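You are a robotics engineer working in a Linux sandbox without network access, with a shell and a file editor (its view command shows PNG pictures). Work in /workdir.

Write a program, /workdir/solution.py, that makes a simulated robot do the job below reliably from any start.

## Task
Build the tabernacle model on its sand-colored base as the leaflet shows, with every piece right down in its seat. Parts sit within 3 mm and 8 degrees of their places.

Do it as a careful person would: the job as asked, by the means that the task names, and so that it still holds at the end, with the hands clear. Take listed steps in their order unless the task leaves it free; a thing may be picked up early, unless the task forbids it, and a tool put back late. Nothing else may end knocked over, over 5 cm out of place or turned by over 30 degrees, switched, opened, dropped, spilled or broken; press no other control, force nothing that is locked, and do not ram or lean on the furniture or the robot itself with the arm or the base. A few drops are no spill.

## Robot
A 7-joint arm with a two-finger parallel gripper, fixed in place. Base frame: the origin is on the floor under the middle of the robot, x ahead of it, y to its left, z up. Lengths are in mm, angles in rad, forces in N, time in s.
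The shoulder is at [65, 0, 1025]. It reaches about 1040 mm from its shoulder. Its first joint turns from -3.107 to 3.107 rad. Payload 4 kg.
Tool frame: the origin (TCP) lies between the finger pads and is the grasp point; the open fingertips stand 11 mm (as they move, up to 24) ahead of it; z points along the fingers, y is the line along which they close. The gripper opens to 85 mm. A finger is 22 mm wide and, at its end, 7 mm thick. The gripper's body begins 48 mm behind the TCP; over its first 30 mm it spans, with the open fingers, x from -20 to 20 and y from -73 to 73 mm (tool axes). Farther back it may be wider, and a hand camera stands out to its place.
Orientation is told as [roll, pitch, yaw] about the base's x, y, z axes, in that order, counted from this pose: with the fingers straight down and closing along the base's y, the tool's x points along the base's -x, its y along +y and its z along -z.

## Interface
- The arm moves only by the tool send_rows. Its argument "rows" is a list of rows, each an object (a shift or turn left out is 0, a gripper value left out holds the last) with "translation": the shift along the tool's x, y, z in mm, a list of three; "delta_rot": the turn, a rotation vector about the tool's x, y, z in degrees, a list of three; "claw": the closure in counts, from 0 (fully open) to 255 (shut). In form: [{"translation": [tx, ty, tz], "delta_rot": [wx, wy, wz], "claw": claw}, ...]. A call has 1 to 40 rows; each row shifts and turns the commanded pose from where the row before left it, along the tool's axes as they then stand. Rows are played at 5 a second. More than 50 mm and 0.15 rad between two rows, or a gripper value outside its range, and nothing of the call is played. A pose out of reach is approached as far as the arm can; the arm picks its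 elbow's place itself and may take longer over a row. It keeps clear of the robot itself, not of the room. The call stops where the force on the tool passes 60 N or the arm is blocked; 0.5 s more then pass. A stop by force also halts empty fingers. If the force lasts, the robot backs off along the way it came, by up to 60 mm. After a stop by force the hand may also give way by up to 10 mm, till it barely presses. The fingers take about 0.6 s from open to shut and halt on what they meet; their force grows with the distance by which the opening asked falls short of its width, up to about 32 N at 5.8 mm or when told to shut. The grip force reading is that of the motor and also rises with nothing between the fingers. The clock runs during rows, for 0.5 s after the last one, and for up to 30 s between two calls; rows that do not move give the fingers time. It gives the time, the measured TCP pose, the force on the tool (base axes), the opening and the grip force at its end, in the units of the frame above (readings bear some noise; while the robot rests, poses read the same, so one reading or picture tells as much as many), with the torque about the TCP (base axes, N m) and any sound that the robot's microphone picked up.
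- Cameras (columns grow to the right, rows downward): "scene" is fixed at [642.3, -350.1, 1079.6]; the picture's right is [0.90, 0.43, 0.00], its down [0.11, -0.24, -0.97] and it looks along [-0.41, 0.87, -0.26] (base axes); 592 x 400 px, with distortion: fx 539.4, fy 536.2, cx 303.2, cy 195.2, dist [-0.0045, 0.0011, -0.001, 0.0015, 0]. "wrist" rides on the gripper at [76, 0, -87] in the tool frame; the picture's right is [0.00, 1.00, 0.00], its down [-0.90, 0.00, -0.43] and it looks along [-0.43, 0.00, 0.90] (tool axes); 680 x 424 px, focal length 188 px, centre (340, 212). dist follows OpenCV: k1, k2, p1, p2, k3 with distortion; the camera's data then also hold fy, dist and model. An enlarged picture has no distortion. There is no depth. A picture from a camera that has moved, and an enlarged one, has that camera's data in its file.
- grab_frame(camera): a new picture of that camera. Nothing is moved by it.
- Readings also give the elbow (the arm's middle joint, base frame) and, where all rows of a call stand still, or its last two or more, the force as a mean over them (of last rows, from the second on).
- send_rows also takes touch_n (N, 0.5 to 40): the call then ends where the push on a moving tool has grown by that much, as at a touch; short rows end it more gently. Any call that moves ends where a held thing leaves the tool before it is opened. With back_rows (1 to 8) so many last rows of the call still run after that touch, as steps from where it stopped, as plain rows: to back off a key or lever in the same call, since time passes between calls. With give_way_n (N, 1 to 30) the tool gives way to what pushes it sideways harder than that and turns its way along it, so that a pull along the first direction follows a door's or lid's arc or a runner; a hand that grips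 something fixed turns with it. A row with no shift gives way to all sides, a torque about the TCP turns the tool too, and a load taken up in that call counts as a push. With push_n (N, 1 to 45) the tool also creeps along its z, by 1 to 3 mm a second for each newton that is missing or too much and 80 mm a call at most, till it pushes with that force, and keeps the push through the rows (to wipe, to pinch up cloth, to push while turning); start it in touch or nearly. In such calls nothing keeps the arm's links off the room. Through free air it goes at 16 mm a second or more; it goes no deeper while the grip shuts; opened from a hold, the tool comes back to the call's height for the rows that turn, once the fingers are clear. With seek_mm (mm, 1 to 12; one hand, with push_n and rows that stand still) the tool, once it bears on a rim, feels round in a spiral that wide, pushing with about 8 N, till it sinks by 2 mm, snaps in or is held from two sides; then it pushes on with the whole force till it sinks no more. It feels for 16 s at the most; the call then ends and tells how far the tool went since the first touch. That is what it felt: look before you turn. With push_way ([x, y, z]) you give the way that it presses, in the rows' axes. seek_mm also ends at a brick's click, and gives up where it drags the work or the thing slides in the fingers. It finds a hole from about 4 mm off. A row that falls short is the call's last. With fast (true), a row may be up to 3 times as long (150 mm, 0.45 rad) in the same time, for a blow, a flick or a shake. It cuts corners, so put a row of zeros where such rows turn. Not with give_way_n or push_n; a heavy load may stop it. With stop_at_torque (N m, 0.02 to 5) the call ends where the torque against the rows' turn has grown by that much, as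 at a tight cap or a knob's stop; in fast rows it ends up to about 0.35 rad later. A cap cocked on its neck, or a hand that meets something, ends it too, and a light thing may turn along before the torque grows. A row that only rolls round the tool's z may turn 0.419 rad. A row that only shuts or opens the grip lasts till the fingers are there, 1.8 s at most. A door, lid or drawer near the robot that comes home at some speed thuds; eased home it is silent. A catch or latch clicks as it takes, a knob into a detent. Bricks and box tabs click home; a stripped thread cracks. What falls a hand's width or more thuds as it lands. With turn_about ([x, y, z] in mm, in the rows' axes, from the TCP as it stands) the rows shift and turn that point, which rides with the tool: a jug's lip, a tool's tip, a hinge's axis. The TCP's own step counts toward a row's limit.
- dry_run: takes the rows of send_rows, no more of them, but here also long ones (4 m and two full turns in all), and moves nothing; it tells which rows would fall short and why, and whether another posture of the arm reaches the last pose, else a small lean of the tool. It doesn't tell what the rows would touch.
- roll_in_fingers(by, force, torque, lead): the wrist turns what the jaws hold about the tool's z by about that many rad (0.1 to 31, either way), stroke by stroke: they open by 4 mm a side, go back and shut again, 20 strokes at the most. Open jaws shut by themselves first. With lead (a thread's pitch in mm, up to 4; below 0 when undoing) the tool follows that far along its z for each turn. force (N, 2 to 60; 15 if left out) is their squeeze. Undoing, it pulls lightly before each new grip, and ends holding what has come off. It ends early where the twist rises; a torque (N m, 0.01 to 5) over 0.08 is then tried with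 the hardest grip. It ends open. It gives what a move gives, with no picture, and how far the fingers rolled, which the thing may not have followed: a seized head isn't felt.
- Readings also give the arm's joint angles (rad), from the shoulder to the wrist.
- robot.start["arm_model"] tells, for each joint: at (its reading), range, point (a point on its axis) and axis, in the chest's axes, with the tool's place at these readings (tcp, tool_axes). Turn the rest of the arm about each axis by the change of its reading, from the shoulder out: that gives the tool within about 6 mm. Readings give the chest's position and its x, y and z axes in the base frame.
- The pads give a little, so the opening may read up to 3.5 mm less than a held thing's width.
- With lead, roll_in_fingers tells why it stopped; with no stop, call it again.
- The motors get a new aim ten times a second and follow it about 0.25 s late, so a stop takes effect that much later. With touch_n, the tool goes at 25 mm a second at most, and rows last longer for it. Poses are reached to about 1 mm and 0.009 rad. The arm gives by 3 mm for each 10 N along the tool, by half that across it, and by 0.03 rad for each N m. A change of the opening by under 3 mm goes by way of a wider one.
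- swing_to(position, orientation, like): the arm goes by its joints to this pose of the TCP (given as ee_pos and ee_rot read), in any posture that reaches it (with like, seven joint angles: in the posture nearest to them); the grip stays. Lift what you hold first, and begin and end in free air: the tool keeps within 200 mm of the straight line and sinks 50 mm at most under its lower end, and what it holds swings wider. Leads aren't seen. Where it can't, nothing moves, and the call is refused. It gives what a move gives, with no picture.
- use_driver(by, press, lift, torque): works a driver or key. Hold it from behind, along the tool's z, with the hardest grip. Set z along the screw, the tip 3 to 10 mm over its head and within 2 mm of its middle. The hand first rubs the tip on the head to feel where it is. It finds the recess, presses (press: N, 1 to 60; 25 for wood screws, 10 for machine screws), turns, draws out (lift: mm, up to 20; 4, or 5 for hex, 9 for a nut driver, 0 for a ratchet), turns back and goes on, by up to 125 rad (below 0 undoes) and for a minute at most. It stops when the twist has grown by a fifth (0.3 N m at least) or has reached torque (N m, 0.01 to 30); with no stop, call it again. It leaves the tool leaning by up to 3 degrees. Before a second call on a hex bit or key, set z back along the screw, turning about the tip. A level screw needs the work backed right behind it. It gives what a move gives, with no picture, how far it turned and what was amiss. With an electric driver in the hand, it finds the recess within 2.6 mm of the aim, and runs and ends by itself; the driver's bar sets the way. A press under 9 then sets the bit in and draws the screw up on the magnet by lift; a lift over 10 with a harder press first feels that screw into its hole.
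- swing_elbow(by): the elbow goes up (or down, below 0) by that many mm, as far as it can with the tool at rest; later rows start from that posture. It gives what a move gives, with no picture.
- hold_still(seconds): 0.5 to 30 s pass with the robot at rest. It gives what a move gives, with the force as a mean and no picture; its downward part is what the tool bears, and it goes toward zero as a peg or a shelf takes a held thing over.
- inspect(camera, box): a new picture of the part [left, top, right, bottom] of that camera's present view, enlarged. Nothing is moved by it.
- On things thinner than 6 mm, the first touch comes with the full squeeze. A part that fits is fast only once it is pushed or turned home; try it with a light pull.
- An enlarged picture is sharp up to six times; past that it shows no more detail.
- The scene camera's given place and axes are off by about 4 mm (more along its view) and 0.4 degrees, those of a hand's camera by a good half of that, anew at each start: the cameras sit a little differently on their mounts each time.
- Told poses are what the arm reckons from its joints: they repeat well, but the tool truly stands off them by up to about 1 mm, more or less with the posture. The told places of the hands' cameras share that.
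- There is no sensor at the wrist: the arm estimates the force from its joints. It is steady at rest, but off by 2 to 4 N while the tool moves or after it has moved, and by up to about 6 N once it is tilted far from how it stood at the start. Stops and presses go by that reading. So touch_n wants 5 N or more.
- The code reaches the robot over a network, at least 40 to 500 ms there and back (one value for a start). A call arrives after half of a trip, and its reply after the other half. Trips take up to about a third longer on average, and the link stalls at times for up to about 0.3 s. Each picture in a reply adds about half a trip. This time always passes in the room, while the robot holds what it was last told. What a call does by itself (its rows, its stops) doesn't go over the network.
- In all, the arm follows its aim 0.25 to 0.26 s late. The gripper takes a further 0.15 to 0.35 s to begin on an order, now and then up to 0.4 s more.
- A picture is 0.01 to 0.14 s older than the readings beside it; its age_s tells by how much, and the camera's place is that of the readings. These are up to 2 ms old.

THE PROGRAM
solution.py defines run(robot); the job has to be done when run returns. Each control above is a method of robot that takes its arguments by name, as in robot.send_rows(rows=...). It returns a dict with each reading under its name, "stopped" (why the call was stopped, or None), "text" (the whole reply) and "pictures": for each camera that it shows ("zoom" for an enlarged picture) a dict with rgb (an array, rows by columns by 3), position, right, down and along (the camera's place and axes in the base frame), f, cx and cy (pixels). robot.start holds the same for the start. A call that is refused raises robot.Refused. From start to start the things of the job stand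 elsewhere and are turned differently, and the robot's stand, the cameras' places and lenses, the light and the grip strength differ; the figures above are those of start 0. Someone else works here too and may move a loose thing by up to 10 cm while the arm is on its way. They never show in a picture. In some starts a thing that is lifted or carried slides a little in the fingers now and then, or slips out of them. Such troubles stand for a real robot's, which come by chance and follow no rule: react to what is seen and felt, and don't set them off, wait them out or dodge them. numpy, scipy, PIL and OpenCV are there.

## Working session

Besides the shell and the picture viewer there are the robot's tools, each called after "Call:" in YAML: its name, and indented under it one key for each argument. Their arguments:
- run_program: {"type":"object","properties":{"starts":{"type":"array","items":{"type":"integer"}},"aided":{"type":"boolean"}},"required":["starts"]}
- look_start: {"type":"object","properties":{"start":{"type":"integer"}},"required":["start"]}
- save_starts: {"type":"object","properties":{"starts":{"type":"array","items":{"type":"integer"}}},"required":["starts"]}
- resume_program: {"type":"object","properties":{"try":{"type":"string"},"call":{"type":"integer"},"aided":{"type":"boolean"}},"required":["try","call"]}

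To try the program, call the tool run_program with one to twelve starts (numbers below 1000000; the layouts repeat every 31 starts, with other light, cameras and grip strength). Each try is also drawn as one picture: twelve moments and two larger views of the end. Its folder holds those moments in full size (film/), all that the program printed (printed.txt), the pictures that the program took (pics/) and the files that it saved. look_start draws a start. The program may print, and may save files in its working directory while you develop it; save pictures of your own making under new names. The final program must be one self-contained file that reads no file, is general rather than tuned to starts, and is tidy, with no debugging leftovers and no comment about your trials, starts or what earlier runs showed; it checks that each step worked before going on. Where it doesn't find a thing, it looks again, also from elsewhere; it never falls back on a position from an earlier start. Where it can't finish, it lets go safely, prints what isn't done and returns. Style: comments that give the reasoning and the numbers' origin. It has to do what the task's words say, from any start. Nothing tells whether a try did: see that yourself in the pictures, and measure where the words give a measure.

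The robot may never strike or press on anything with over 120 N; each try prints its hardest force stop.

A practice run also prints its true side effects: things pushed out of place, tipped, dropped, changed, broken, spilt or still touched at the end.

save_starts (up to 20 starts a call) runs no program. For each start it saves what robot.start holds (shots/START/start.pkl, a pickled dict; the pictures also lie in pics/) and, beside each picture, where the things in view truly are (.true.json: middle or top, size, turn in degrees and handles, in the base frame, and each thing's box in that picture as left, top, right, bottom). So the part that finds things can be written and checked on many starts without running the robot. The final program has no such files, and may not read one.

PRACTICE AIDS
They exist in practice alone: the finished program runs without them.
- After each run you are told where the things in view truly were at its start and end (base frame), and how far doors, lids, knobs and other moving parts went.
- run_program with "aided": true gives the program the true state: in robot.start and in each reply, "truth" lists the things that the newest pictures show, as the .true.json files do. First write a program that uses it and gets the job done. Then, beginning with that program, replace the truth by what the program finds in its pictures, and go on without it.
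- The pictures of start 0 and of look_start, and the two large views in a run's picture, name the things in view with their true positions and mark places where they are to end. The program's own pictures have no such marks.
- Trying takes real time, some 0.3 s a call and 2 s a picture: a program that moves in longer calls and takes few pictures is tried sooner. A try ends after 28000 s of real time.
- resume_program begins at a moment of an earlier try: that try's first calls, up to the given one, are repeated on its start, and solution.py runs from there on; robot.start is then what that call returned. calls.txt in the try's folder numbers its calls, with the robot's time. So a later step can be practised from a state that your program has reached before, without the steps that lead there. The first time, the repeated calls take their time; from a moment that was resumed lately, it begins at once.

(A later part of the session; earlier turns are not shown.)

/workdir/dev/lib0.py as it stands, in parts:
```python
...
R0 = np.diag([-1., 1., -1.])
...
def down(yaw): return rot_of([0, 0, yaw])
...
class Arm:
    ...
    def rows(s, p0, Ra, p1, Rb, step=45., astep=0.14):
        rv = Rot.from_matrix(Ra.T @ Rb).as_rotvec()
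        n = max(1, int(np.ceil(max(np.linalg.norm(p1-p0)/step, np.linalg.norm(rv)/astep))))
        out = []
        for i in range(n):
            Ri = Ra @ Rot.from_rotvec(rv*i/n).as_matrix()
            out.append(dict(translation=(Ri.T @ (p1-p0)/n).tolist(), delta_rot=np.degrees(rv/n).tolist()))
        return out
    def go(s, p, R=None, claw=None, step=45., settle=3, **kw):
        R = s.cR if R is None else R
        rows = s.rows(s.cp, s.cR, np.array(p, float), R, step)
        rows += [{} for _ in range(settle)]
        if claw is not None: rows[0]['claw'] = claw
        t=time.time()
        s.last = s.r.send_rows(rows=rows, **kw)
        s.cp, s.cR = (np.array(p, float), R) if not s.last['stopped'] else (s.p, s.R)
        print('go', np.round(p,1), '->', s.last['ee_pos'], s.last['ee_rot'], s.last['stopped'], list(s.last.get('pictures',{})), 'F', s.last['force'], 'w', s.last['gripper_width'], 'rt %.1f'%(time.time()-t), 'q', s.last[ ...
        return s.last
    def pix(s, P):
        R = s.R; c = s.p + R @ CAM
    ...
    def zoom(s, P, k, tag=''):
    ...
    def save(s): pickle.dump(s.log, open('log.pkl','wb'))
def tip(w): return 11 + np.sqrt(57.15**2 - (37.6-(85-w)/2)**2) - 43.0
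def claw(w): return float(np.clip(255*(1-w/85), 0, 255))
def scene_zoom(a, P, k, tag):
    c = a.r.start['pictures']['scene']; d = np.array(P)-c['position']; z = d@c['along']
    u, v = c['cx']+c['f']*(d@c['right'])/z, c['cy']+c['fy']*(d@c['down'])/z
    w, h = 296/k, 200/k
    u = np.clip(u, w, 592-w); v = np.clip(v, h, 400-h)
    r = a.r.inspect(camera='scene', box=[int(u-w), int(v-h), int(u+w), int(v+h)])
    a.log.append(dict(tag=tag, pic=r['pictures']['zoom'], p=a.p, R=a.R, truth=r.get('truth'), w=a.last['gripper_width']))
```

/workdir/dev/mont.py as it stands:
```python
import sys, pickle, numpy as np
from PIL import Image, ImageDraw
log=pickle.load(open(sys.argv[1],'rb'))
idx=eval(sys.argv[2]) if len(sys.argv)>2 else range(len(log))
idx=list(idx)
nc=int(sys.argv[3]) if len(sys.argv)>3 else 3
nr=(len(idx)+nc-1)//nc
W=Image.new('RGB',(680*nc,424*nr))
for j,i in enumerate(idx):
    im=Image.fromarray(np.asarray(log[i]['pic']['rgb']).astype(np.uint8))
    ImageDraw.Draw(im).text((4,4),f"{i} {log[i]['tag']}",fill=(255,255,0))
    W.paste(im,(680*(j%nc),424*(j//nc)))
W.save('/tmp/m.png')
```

View /tmp/m1.png

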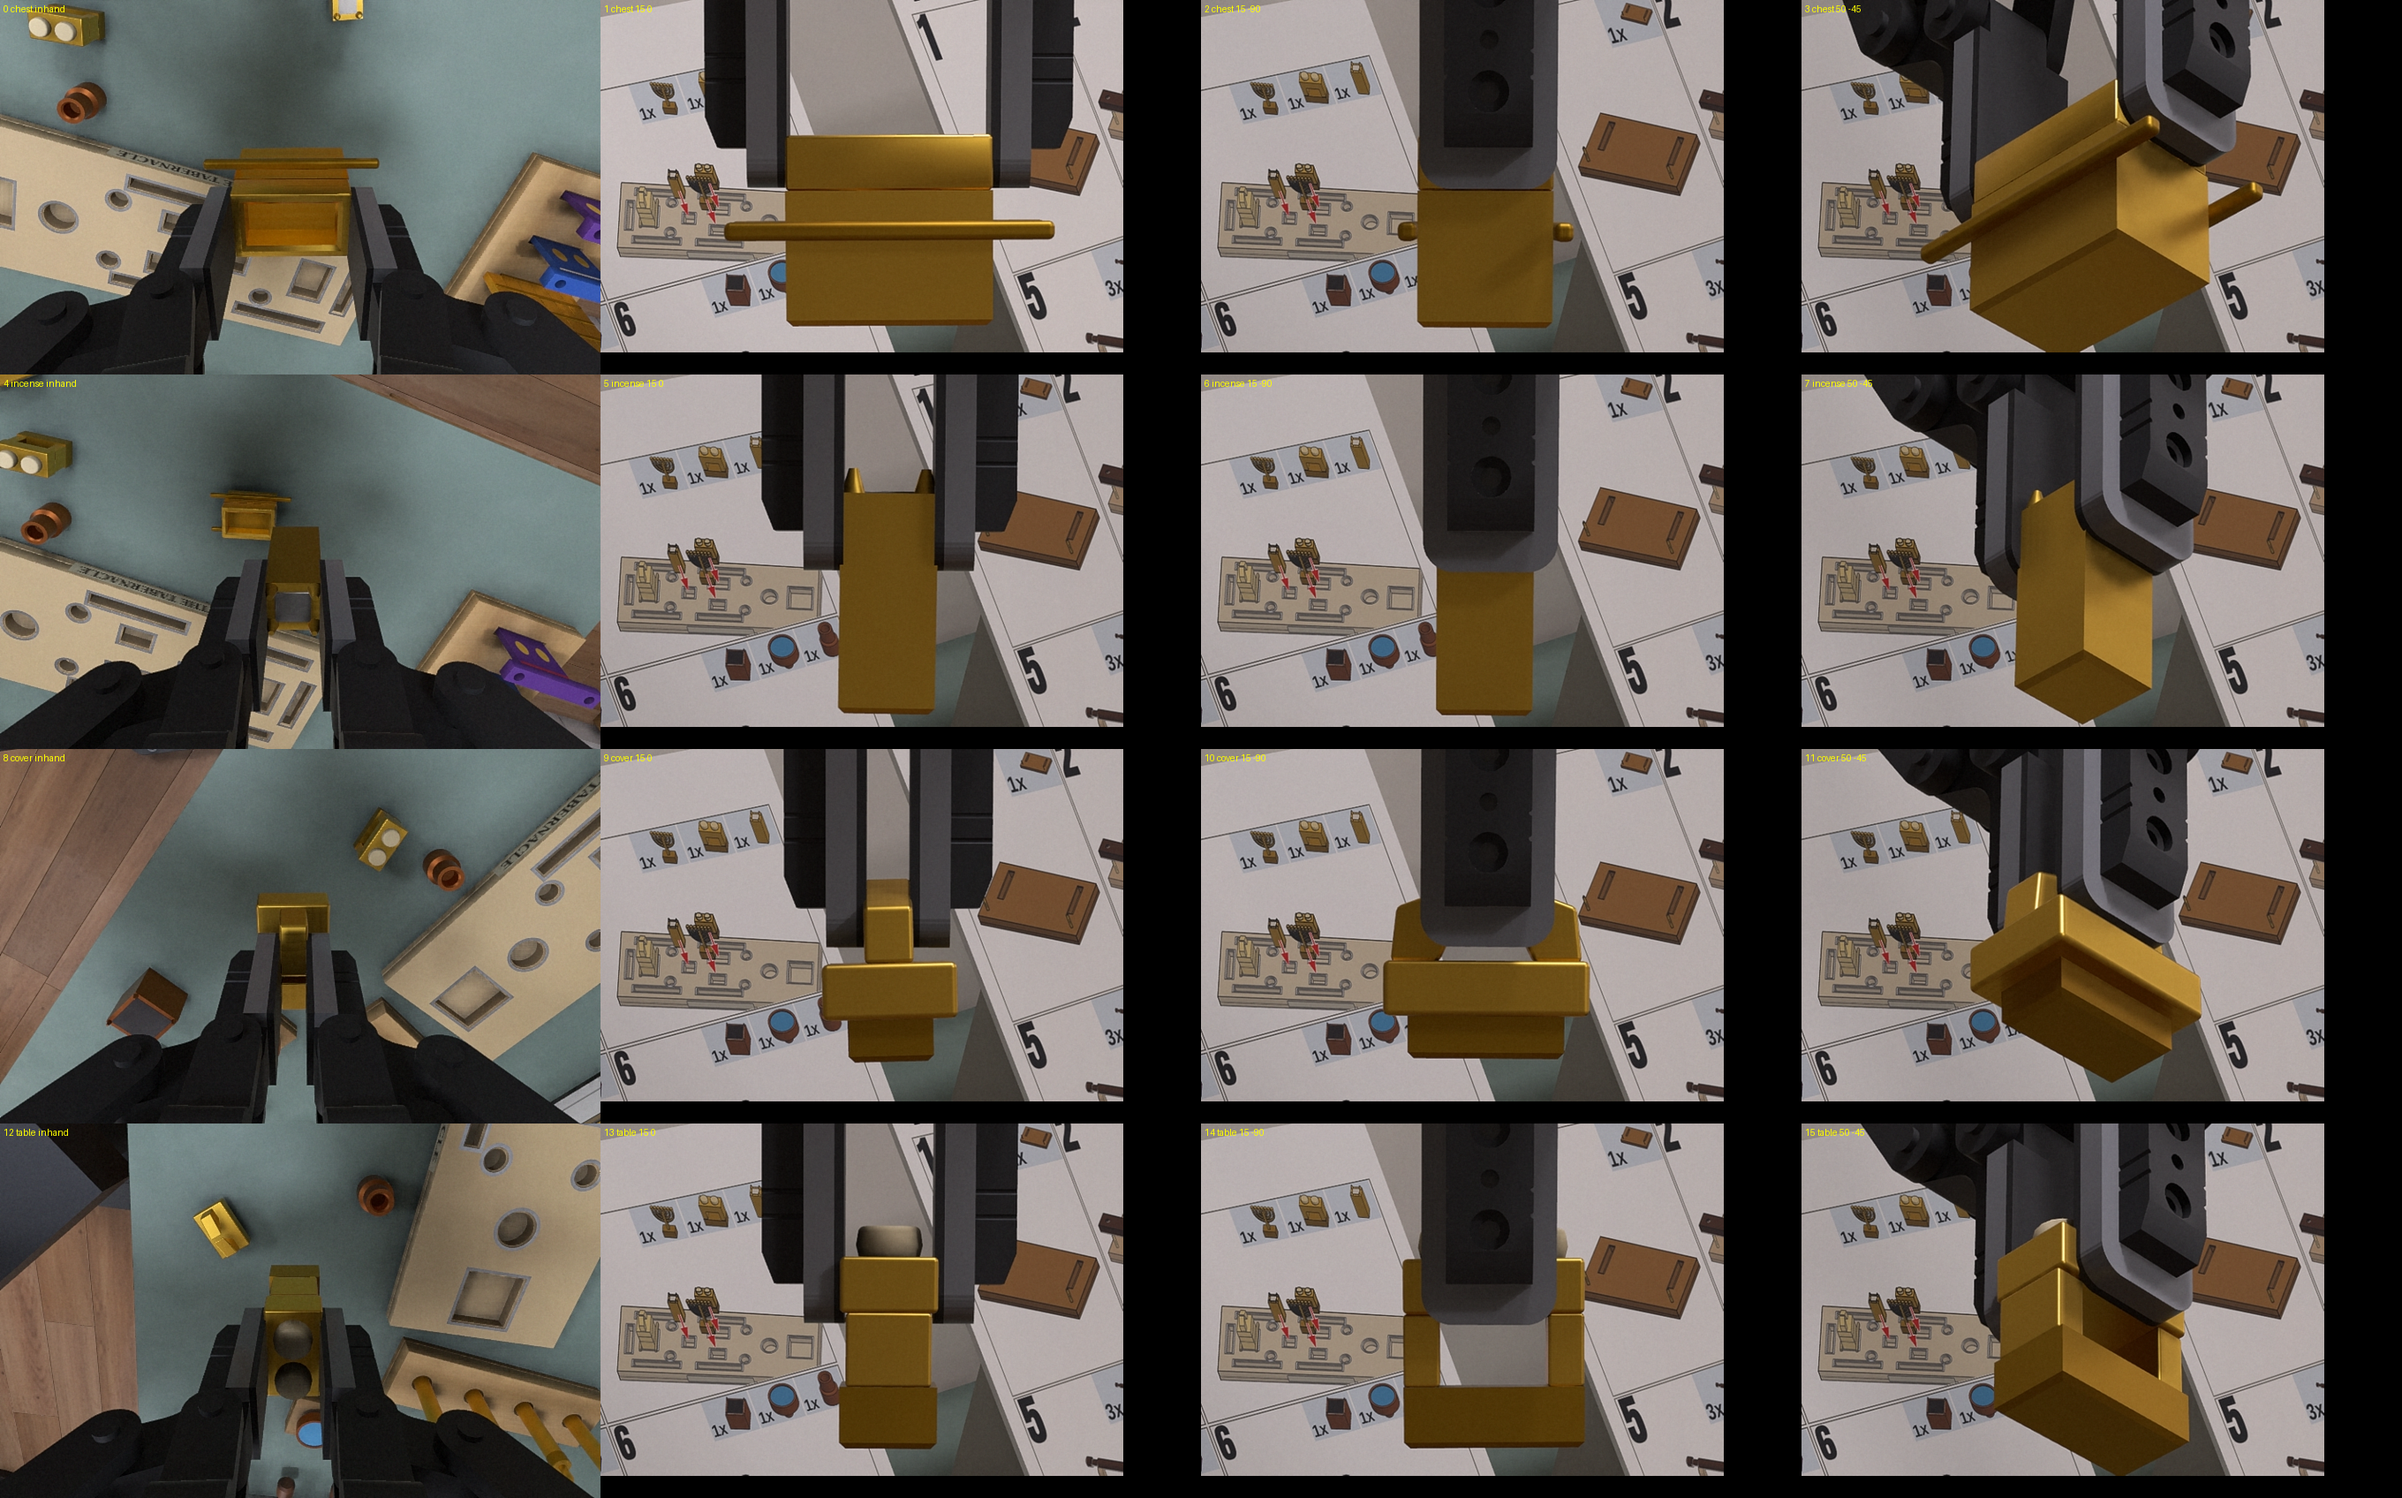

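View /tmp/m.png

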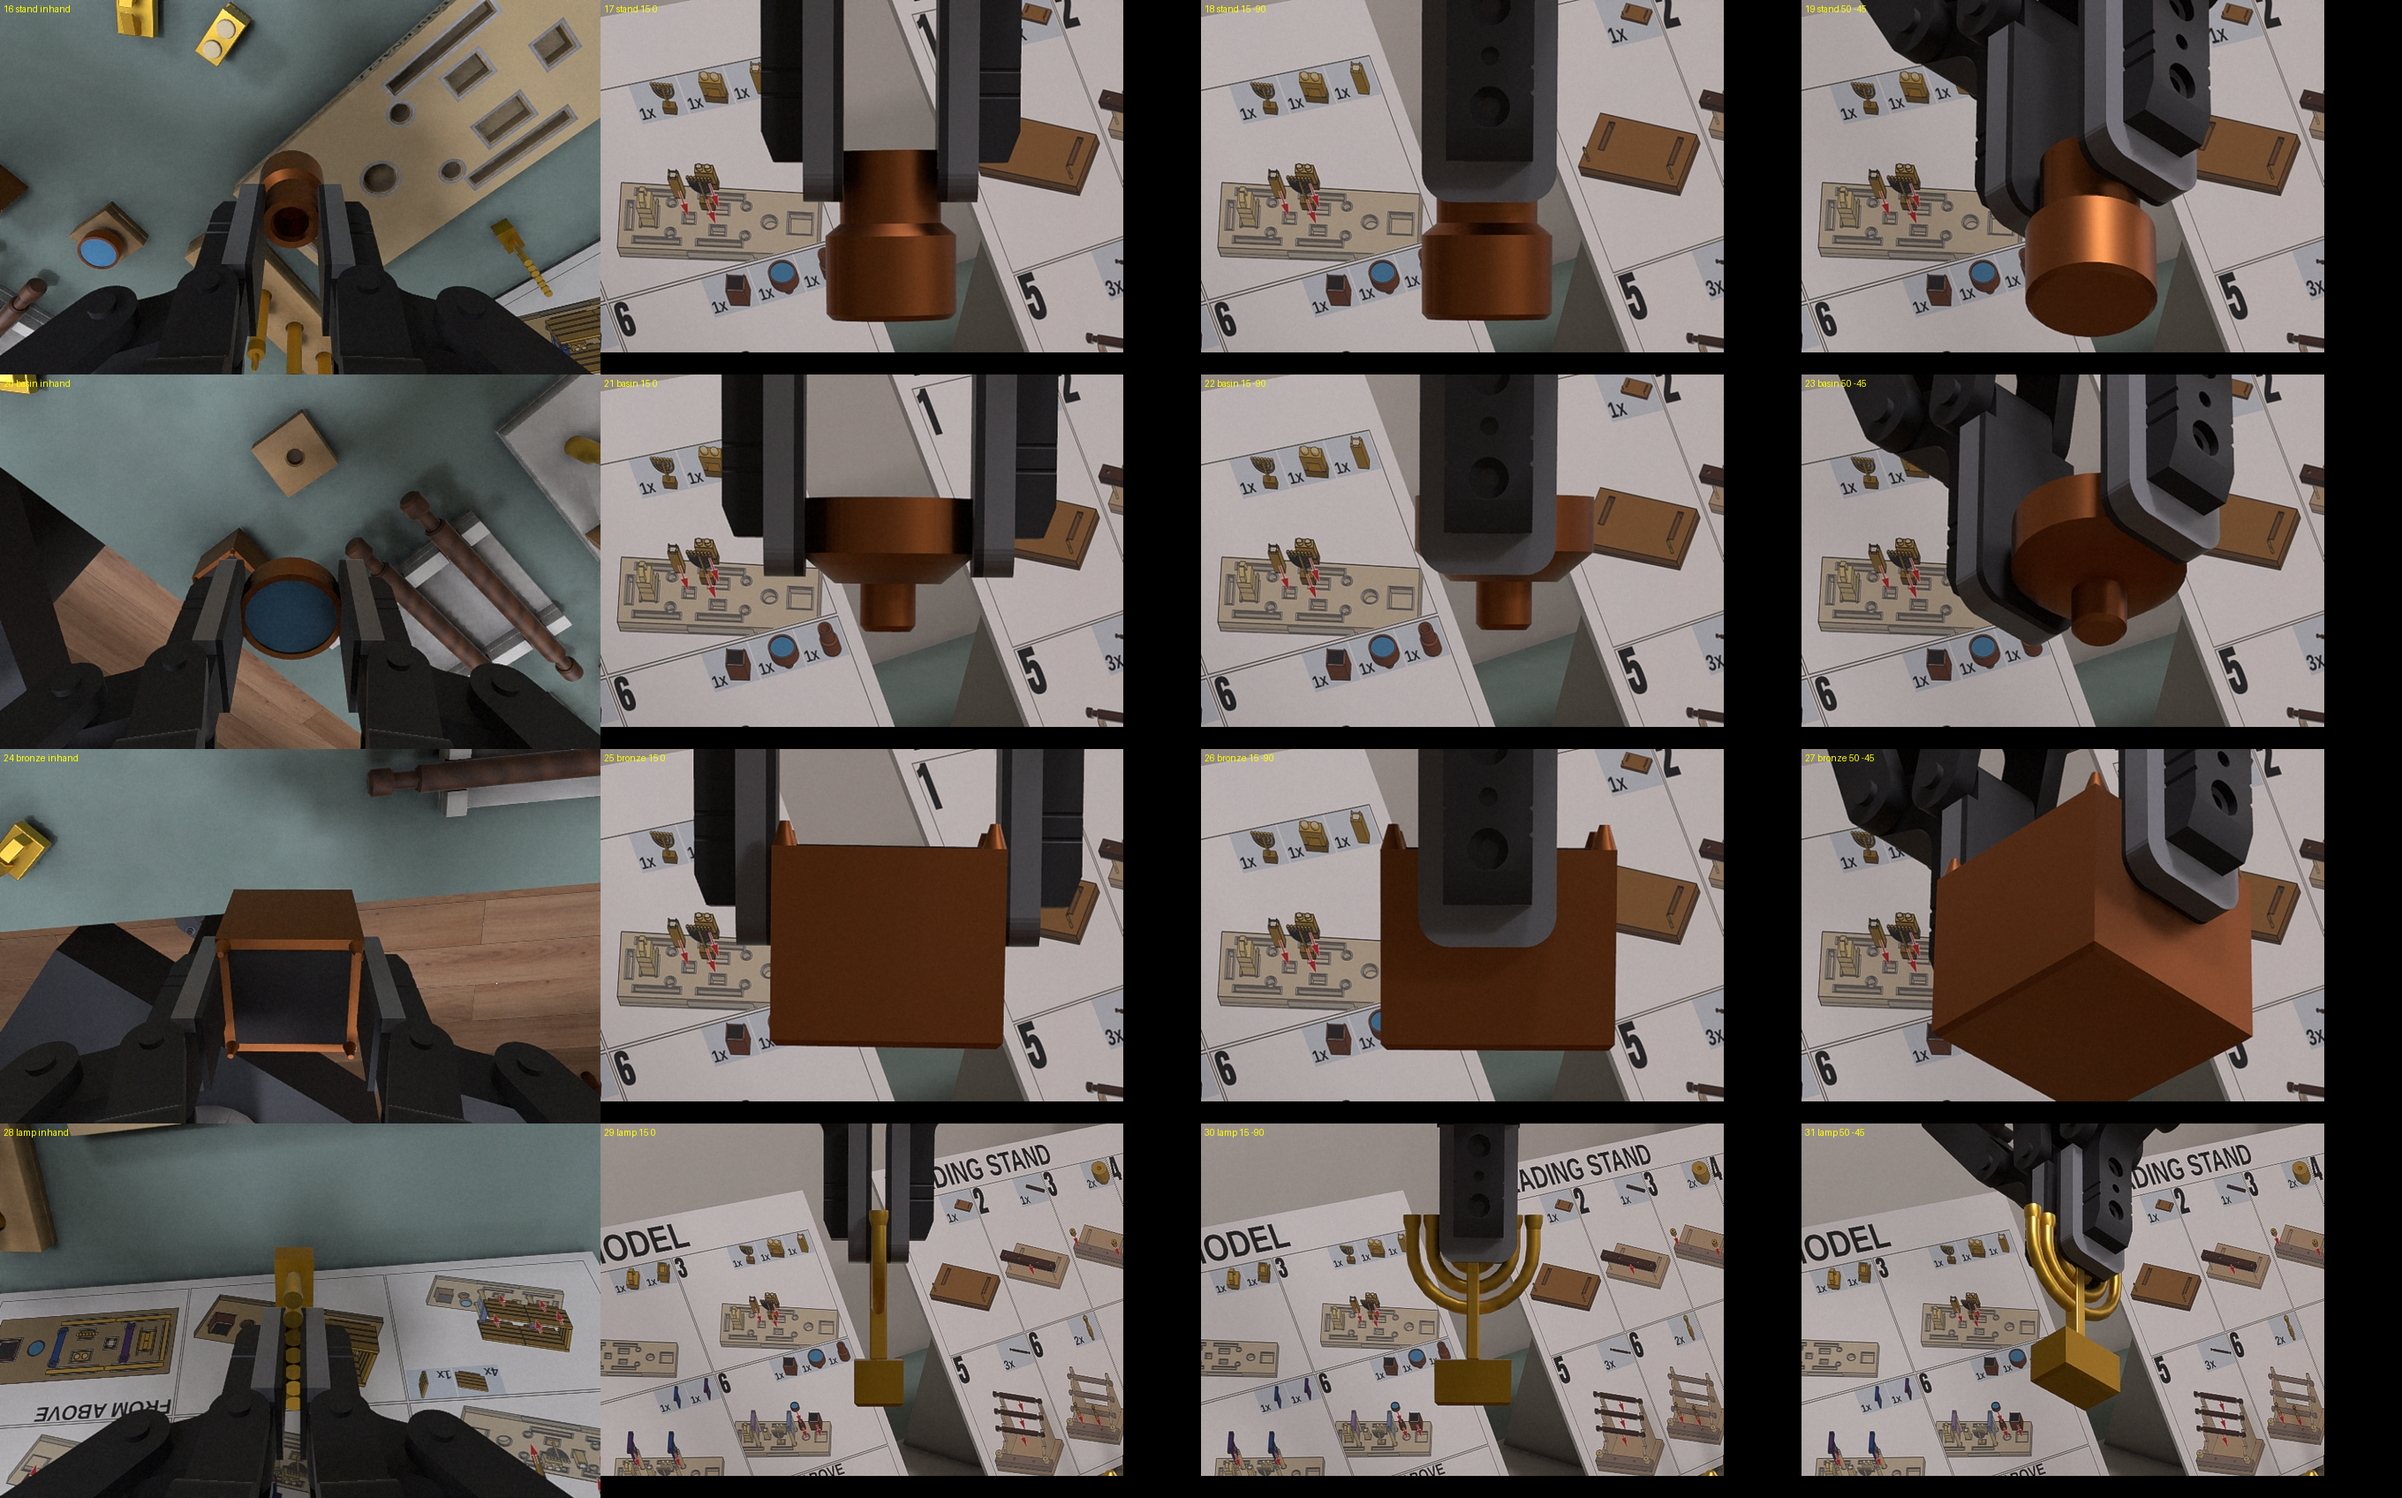

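```bash
cd /workdir; python3 - <<'EOF'
s=open('dev/lib0.py').read()
s=s.replace("rows = s.rows(s.cp, s.cR, np.array(p, float), R, step)","rows = s.rows(s.p, s.R, np.array(p, float), R, step)")
s=s.replace("        return s.last\n    def pix","        if np.linalg.norm(s.p-p)>12 and not kw: raise RuntimeError('short')\n        return s.last\n    def pix")
s=s.replace("'rt %.1f'%(time.time()-t), 'q', s.last['joint angles']","'cmdrot', np.round(Rot.from_matrix(R@R0).as_euler('xyz'),3)")
open('dev/lib0.py','w').write(s)
EOF
cat dev/lib0.py > solution.py; cat >> solution.py <<'EOF'
def run(robot):
    a = Arm(robot)
    C = robot.start['pictures']['scene']['position']
    T = dict(pillar=(448,333,-54,12,806,26), veil=(-8,591,44,13,796,28), short=(53,649,44,6,806,24), wall=(83,678,44,6,806,24))
    S = np.array([-130,487,1127.])
    d = (S-C)/np.linalg.norm(S-C); side = np.cross([0,0,1],d); side/=np.linalg.norm(side)
    def show(tilt,yaw): return Rot.from_rotvec(side*np.radians(tilt)).as_matrix() @ down(np.radians(yaw)+np.arctan2(d[1],d[0]))
    for k,(x,y,phi,w,zt,op) in T.items():
        psi = -54 if k=='pillar' else phi-90
        R = down(np.radians(psi)); z = zt+tip(w)
        a.go([x,y,930], R, claw=claw(op)); a.go([x,y,930], R)
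        a.go([x,y,z], R, step=25)
        a.go([x,y,z], R, claw=255, settle=5); print(k, 'W', a.last['gripper_width'], a.last['grasp_force'])
        a.go([x,y,z+25], R, step=8, settle=0)
        a.go([x,y,930], R)
        a.zoom(a.p+R[:,2]*50, 2, k+' inhand')
        for tilt, yaw in ((15,0),(15,-90),(60,-45)):
            Rs = show(tilt,yaw)
            a.go(S-Rs[:,2]*47, Rs, settle=5)
            scene_zoom(a, S, 3.5, f'{k} {tilt} {yaw}')
        a.go([x,y,930], R); a.go([x,y,930], R)
        if k!='pillar': a.zoom([x,y,758], 2, k+' slot')
        a.go([x,y,z+25], R, step=25)
        a.go([x,y,z], R, step=5)
        a.go([x,y,z], R, claw=claw(op), settle=5)
        a.go([x,y,930], R)
        a.save()
    for w in (85, 20):
        for yaw in (0,-90):
            Rs = show(15,yaw)
            a.go(S+Rs[:,2]*60, Rs, claw=claw(w), settle=5)
            scene_zoom(a, S, 1.6, f'grip {w} {yaw}')
    a.save()
EOF
```

```text
(no output)
```

Call:
run_program:
  starts: [2]
  aided: true

```text
start 2: the program crashed; ended at 158 s after 78 calls; force stops 0; side effects: none; picture: runs/007_start2/film.png
truly, at the start (base frame, mm): tabernacle base middle [285.0, 477.0, 749.0], turned -46.0 degrees; long wall middle [83.0, 678.0, 784.0], turned -46.0 degrees; long wall middle [114.0, 707.0, 784.0], turned -46.0 degrees; long wall middle [144.0, 736.0, 784.0], turned -46.0 degrees; long wall middle [174.0, 765.0, 784.0], turned -46.0 degrees; short wall middle [53.0, 649.0, 784.0], turned -46.0 degrees; pillar middle [412.0, 307.0, 786.0], turned -54.0 degrees; pillar middle [448.0, 333.0, 786.0], turned -54.0 degrees; veil middle [-8.0, 591.0, 776.0], turned -46.0 degrees; pillar middle [484.0, 359.0, 786.0], turned -54.0 degrees; pillar middle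 [519.0, 385.0, 786.0], turned -54.0 degrees; door screen middle [22.0, 620.0, 776.0], turned -46.0 degrees; ark chest middle [137.0, 408.0, 755.0], turned -118.0 degrees; winged ark cover middle [228.0, 264.0, 755.0], turned 83.0 degrees; incense altar middle [90.0, 381.0, 760.0], turned 156.0 degrees; bronze altar middle [356.0, 133.0, 758.0], turned 129.0 degrees
truly, at the end (base frame, mm): tabernacle base middle [285.0, 477.0, 749.0], turned -46.0 degrees; long wall middle [84.0, 677.0, 790.0], turned -46.0 degrees; long wall middle [114.0, 707.0, 784.0], turned -46.0 degrees; long wall middle [144.0, 736.0, 784.0], turned -46.0 degrees; long wall middle [175.0, 765.0, 784.0], turned -46.0 degrees; short wall middle [53.0, 649.0, 784.0], turned -46.0 degrees; pillar middle [412.0, 307.0, 786.0], turned -54.0 degrees; pillar middle [448.0, 333.0, 786.0], turned -56.0 degrees; veil middle [-8.0, 591.0, 776.0], turned -46.0 degrees; pillar middle [483.0, 359.0, 786.0], turned -54.0 degrees; pillar middle [519.0, 384.0, 786.0], turned -54.0 degrees; door screen middle [23.0, 620.0, 776.0], turned -46.0 degrees; ark chest middle [137.0, 408.0, 755.0], turned -118.0 degrees; winged ark cover middle [228.0, 264.0, 755.0], turned 83.0 degrees; incense altar middle [90.0, 381.0, 760.0], turned 156.0 degrees; bronze altar middle [356.0, 133.0, 758.0], turned 129.0 degrees
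3.0, 678.4, 929.7] [0.004, -0.003, -0.804] None [] F [0.2, -0.1, 1.6] w 24.1 cmdrot [ 0.     0.    -0.803]
go [ 83 678 930] -> [83.1, 677.8, 929.7] [-0.003, 0.002, -0.805] None [] F [-1.1, -0.1, 0.8] w 24.1 cmdrot [ 0.     0.    -0.803]
go [ 83.  678.  831.1] -> [83.4, 677.7, 831.7] [0.0, -0.005, -0.805] None [] F [0.0, 1.8, 2.2] w 24.1 cmdrot [ 0.     0.    -0.803]
go [ 83.  678.  831.1] -> [82.8, 678.2, 831.2] [0.002, 0.004, -0.797] None [] F [-1.0, 0.1, 0.3] w 6.7 cmdrot [ 0.     0.    -0.803]
wall W 6.7 40.2
go [ 83.  678.  856.1] -> [82.8, 677.8, 855.9] [-0.005, -0.003, -0.806] None [] F [-0.6, 0.5, -0.4] w 6.7 cmdrot [ 0.     0.    -0.803]
go [ 83 678 930] -> [82.8, 678.0, 930.3] [0.0, 0.002, -0.806] None [] F [-0.2, 0.5, -0.7] w 6.7 cmdrot [ 0.     0.    -0.803]
zoom wall inhand 375.5 rt 1.2 16
go [-117.9  486.4 1172.4] -> [-117.5, 484.8, 1170.9] [0.003, 0.253, -0.047] None [] F [0.0, -0.4, -0.2] w 6.7 cmdrot [ 0.     0.262 -0.053]
go [-117.9  486.4 1172.4] -> [-117.9, 485.8, 1172.5] [-0.265, 0.003, -1.623] None [] F [-0.2, 0.3, -0.8] w 6.7 cmdrot [-0.262  0.    -1.623]
go [ -89.4  484.9 1150.5] -> [-89.8, 484.6, 1150.3] [-0.892, 0.654, -1.17] None [] F [-0.4, 3.9, -1.0] w 6.7 cmdrot [-0.886  0.659 -1.16 ]
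go [ 83 678 930] -> [82.3, 679.7, 931.0] [0.002, 0.003, -0.794] None [] F [-1.1, -0.7, 0.1] w 6.7 cmdrot [ 0.     0.    -0.803]
go [ 83 678 930] -> [83.3, 677.9, 929.3] [0.0, 0.003, -0.803] None [] F [0.2, 1.9, -0.1] w 6.7 cmdrot [ 0.     0.    -0.803]
zoom wall slot 375.5 rt 1.1 16
go [ 83.  678.  856.1] -> [83.0, 677.8, 856.8] [0.0, 0.003, -0.803] None [] F [0.6, 0.9, 1.4] w 6.7 cmdrot [ 0.     0.    -0.803]
go [ 83.  678.  831.1] -> [80.7, 681.4, 842.3] [0.009, -0.005, -0.801] None [] F [-2.2, 2.3, 14.5] w 6.7 cmdrot [ 0.     0.    -0.803]
go [ 83.  678.  831.1] -> [85.8, 674.4, 820.0] [-0.01, -0.002, -0.806] None [] F [-0.8, 1.0, 0.9] w 24.1 cmdrot [ 0.     0.    -0.803]
Traceback (most recent call last):
  File "solution.py", line 82, in run
    a.go([x,y,z], R, claw=claw(op), settle=5)
    ~~~~^^^^^^^^^^^^^^^^^^^^^^^^^^^^^^^^^^^^^
  File "solution.py", line 31, in go
    if np.linalg.norm(s.p-p)>12 and not kw: raise RuntimeError('short')
                                            ^^^^^^^^^^^^^^^^^^^^^^^^^^^
RuntimeError: short
```

```bash
cd /workdir; grep -v zoom runs/007_start2/printed.txt | cut -c1-170 | head -52; python3 dev/mont.py runs/007_start2/log.pkl "[0,1,2,3,4,5,6,7,9,10,11,12,8,13]" 4
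```

```text
go [448 333 930] -> [447.9, 333.1, 929.1] [0.0, -0.005, -0.941] None [] F [0.0, 0.3, 0.7] w 26.0 cmdrot [ 0.     0.    -0.942]
go [448 333 930] -> [448.1, 333.1, 930.2] [-0.002, 0.007, -0.941] None [] F [0.2, 1.0, 1.0] w 26.0 cmdrot [ 0.     0.    -0.942]
go [448.  333.  831.1] -> [447.7, 333.0, 831.6] [0.004, 0.002, -0.942] None [] F [-1.5, -0.3, 1.7] w 26.0 cmdrot [ 0.     0.    -0.942]
go [448.  333.  831.1] -> [448.4, 333.3, 830.8] [0.0, -0.005, -0.942] None [] F [0.5, 0.5, 2.2] w 12.0 cmdrot [ 0.     0.    -0.942]
pillar W 12.0 40.9
go [448.  333.  856.1] -> [448.2, 333.0, 856.4] [-0.002, -0.005, -0.942] None [] F [-0.5, 0.8, 0.9] w 12.0 cmdrot [ 0.     0.    -0.942]
go [448 333 930] -> [448.2, 332.1, 929.5] [-0.002, 0.007, -0.942] None [] F [0.1, -0.1, -0.7] w 12.0 cmdrot [ 0.     0.    -0.942]
go [-117.9  486.4 1172.4] -> [-117.9, 488.8, 1171.0] [-0.003, 0.26, -0.059] None [] F [1.2, 1.2, 0.6] w 12.0 cmdrot [ 0.     0.262 -0.053]
go [-117.9  486.4 1172.4] -> [-117.4, 486.7, 1172.2] [-0.259, 0.007, -1.618] None [] F [-0.1, 0.7, 1.3] w 12.0 cmdrot [-0.262  0.    -1.623]
go [ -89.4  484.9 1150.5] -> [-89.9, 484.2, 1150.4] [-0.887, 0.656, -1.16] None [] F [0.1, 0.5, 0.1] w 12.0 cmdrot [-0.886  0.659 -1.16 ]
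go [448 333 930] -> [447.4, 331.1, 928.9] [-0.002, 0.0, -0.942] None [] F [-0.1, -0.6, -1.5] w 12.0 cmdrot [ 0.     0.    -0.942]
go [448 333 930] -> [447.6, 333.1, 929.8] [-0.002, 0.0, -0.942] None [] F [-1.2, -0.6, 0.7] w 12.0 cmdrot [ 0.     0.    -0.942]
go [448.  333.  856.1] -> [448.7, 332.9, 856.3] [-0.002, 0.0, -0.942] None [] F [-0.6, -0.1, 0.2] w 12.0 cmdrot [ 0.     0.    -0.942]
go [448.  333.  831.1] -> [448.1, 333.4, 831.2] [-0.002, 0.0, -0.942] None [] F [-0.1, 0.5, 0.8] w 12.0 cmdrot [ 0.     0.    -0.942]
go [448.  333.  831.1] -> [447.8, 332.9, 830.9] [0.01, 0.002, -0.942] None [] F [2.2, -0.5, 0.4] w 26.3 cmdrot [ 0.     0.    -0.942]
go [448 333 930] -> [447.8, 333.4, 930.2] [-0.002, -0.005, -0.944] None [] F [-0.1, -0.5, 0.7] w 26.3 cmdrot [ 0.     0.    -0.942]
go [ -8 591 930] -> [-7.3, 592.3, 931.3] [-0.005, 0.0, -0.808] None [] F [-1.2, 0.0, 0.4] w 28.3 cmdrot [ 0.     0.    -0.803]
go [ -8 591 930] -> [-7.4, 591.2, 930.5] [0.002, 0.007, -0.799] None [] F [0.6, -0.1, 0.8] w 28.3 cmdrot [ 0.     0.    -0.803]
go [ -8.  591.  821.1] -> [-7.8, 590.9, 821.2] [0.002, -0.003, -0.805] None [] F [-1.1, 0.9, -1.3] w 28.3 cmdrot [ 0.     0.    -0.803]
go [ -8.  591.  821.1] -> [-7.9, 591.2, 820.3] [0.002, -0.003, -0.805] None [] F [-0.9, 0.2, 0.6] w 13.2 cmdrot [ 0.     0.    -0.803]
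veil W 13.2 40.4
go [ -8.  591.  846.1] -> [-7.9, 591.0, 846.8] [0.002, -0.002, -0.805] None [] F [-0.2, -0.9, 0.9] w 13.2 cmdrot [ 0.     0.    -0.803]
go [ -8 591 930] -> [-7.4, 591.2, 929.8] [-0.005, 0.003, -0.796] None [] F [0.0, -0.6, 2.0] w 13.2 cmdrot [ 0.     0.    -0.803]
go [-117.9  486.4 1172.4] -> [-118.4, 486.5, 1172.4] [-0.002, 0.262, -0.059] None [] F [-1.1, 0.8, 0.3] w 12.9 cmdrot [ 0.     0.262 -0.053]
go [-117.9  486.4 1172.4] -> [-118.6, 486.7, 1172.7] [-0.262, 0.002, -1.616] None [] F [-2.2, 0.9, -0.9] w 12.9 cmdrot [-0.262  0.    -1.623]
go [ -89.4  484.9 1150.5] -> [-89.2, 484.7, 1150.3] [-0.887, 0.655, -1.169] None [] F [0.6, 3.0, 2.7] w 12.9 cmdrot [-0.886  0.659 -1.16 ]
go [ -8 591 930] -> [-8.5, 591.7, 930.8] [0.002, 0.006, -0.801] None [] F [-0.1, -0.8, 0.5] w 12.9 cmdrot [ 0.     0.    -0.803]
go [ -8 591 930] -> [-7.9, 590.8, 929.6] [0.002, 0.006, -0.801] None [] F [-1.2, -0.3, 1.2] w 12.9 cmdrot [ 0.     0.    -0.803]
go [ -8.  591.  846.1] -> [-7.9, 591.2, 846.0] [0.002, -0.009, -0.801] None [] F [-0.1, 0.2, 0.8] w 12.9 cmdrot [ 0.     0.    -0.803]
go [ -8.  591.  821.1] -> [-8.1, 590.7, 820.7] [-0.005, -0.002, -0.81] None [] F [-0.7, -0.3, -0.3] w 12.9 cmdrot [ 0.     0.    -0.803]
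go [ -8.  591.  821.1] -> [-8.0, 590.6, 821.4] [0.002, 0.003, -0.801] None [] F [-0.1, 0.9, 1.2] w 27.7 cmdrot [ 0.     0.    -0.803]
go [ -8 591 930] -> [-7.6, 591.3, 930.7] [-0.002, 0.002, -0.801] None [] F [0.2, -0.7, 0.8] w 27.7 cmdrot [ 0.     0.    -0.803]
go [ 53 649 930] -> [52.9, 648.6, 929.0] [0.002, 0.0, -0.801] None [] F [0.4, 0.6, 0.5] w 23.5 cmdrot [ 0.     0.    -0.803]
go [ 53 649 930] -> [52.8, 649.5, 929.8] [0.002, 0.0, -0.801] None [] F [1.2, 0.8, -1.0] w 23.5 cmdrot [ 0.     0.    -0.803]
go [ 53.  649.  831.1] -> [53.5, 648.0, 831.6] [-0.003, -0.004, -0.803] None [] F [0.9, 1.1, -0.3] w 23.5 cmdrot [ 0.     0.    -0.803]
go [ 53.  649.  831.1] -> [52.4, 649.4, 830.8] [-0.002, -0.004, -0.812] None [] F [0.2, 0.9, 0.9] w 6.7 cmdrot [ 0.     0.    -0.803]
short W 6.7 40.2
go [ 53.  649.  856.1] -> [53.3, 648.7, 856.3] [0.003, 0.003, -0.801] None [] F [0.0, 1.0, -0.6] w 6.7 cmdrot [ 0.     0.    -0.803]
go [ 53 649 930] -> [53.4, 649.2, 929.8] [0.003, 0.004, -0.803] None [] F [-1.2, -0.7, 0.2] w 6.7 cmdrot [ 0.     0.    -0.803]
go [-117.9  486.4 1172.4] -> [-116.9, 486.3, 1173.6] [-0.004, 0.264, -0.049] None [] F [-0.1, 0.1, -0.2] w 6.7 cmdrot [ 0.     0.262 -0.053]
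go [-117.9  486.4 1172.4] -> [-117.7, 486.5, 1172.3] [-0.26, 0.0, -1.62] None [] F [-0.6, -0.4, -0.1] w 6.7 cmdrot [-0.262  0.    -1.623]
go [ -89.4  484.9 1150.5] -> [-89.3, 484.7, 1150.2] [-0.887, 0.662, -1.169] None [] F [-0.7, 1.8, -0.2] w 6.7 cmdrot [-0.886  0.659 -1.16 ]
go [ 53 649 930] -> [52.4, 649.6, 930.5] [0.002, 0.002, -0.797] None [] F [0.4, -0.9, 0.5] w 6.7 cmdrot [ 0.     0.    -0.803]
go [ 53 649 930] -> [53.2, 649.3, 929.6] [-0.005, -0.003, -0.806] None [] F [-0.8, 0.7, -0.7] w 6.7 cmdrot [ 0.     0.    -0.803]
go [ 53.  649.  856.1] -> [52.7, 648.3, 856.2] [0.007, -0.004, -0.806] None [] F [-1.0, 0.7, 2.3] w 6.7 cmdrot [ 0.     0.    -0.803]
go [ 53.  649.  831.1] -> [52.8, 649.0, 831.2] [0.0, 0.003, -0.798] None [] F [0.6, -0.4, 0.1] w 6.7 cmdrot [ 0.     0.    -0.803]
go [ 53.  649.  831.1] -> [53.6, 649.7, 831.4] [-0.002, 0.002, -0.806] None [] F [-1.1, -0.6, -0.2] w 24.1 cmdrot [ 0.     0.    -0.803]
go [ 53 649 930] -> [52.6, 649.1, 930.0] [-0.003, 0.002, -0.798] None [] F [-1.2, 0.9, 1.4] w 24.1 cmdrot [ 0.     0.    -0.803]
go [ 83 678 930] -> [83.0, 678.4, 929.7] [0.004, -0.003, -0.804] None [] F [0.2, -0.1, 1.6] w 24.1 cmdrot [ 0.     0.    -0.803]
go [ 83 678 930] -> [83.1, 677.8, 929.7] [-0.003, 0.002, -0.805] None [] F [-1.1, -0.1, 0.8] w 24.1 cmdrot [ 0.     0.    -0.803]
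go [ 83.  678.  831.1] -> [83.4, 677.7, 831.7] [0.0, -0.005, -0.805] None [] F [0.0, 1.8, 2.2] w 24.1 cmdrot [ 0.     0.    -0.803]
go [ 83.  678.  831.1] -> [82.8, 678.2, 831.2] [0.002, 0.004, -0.797] None [] F [-1.0, 0.1, 0.3] w 6.7 cmdrot [ 0.     0.    -0.803]
```

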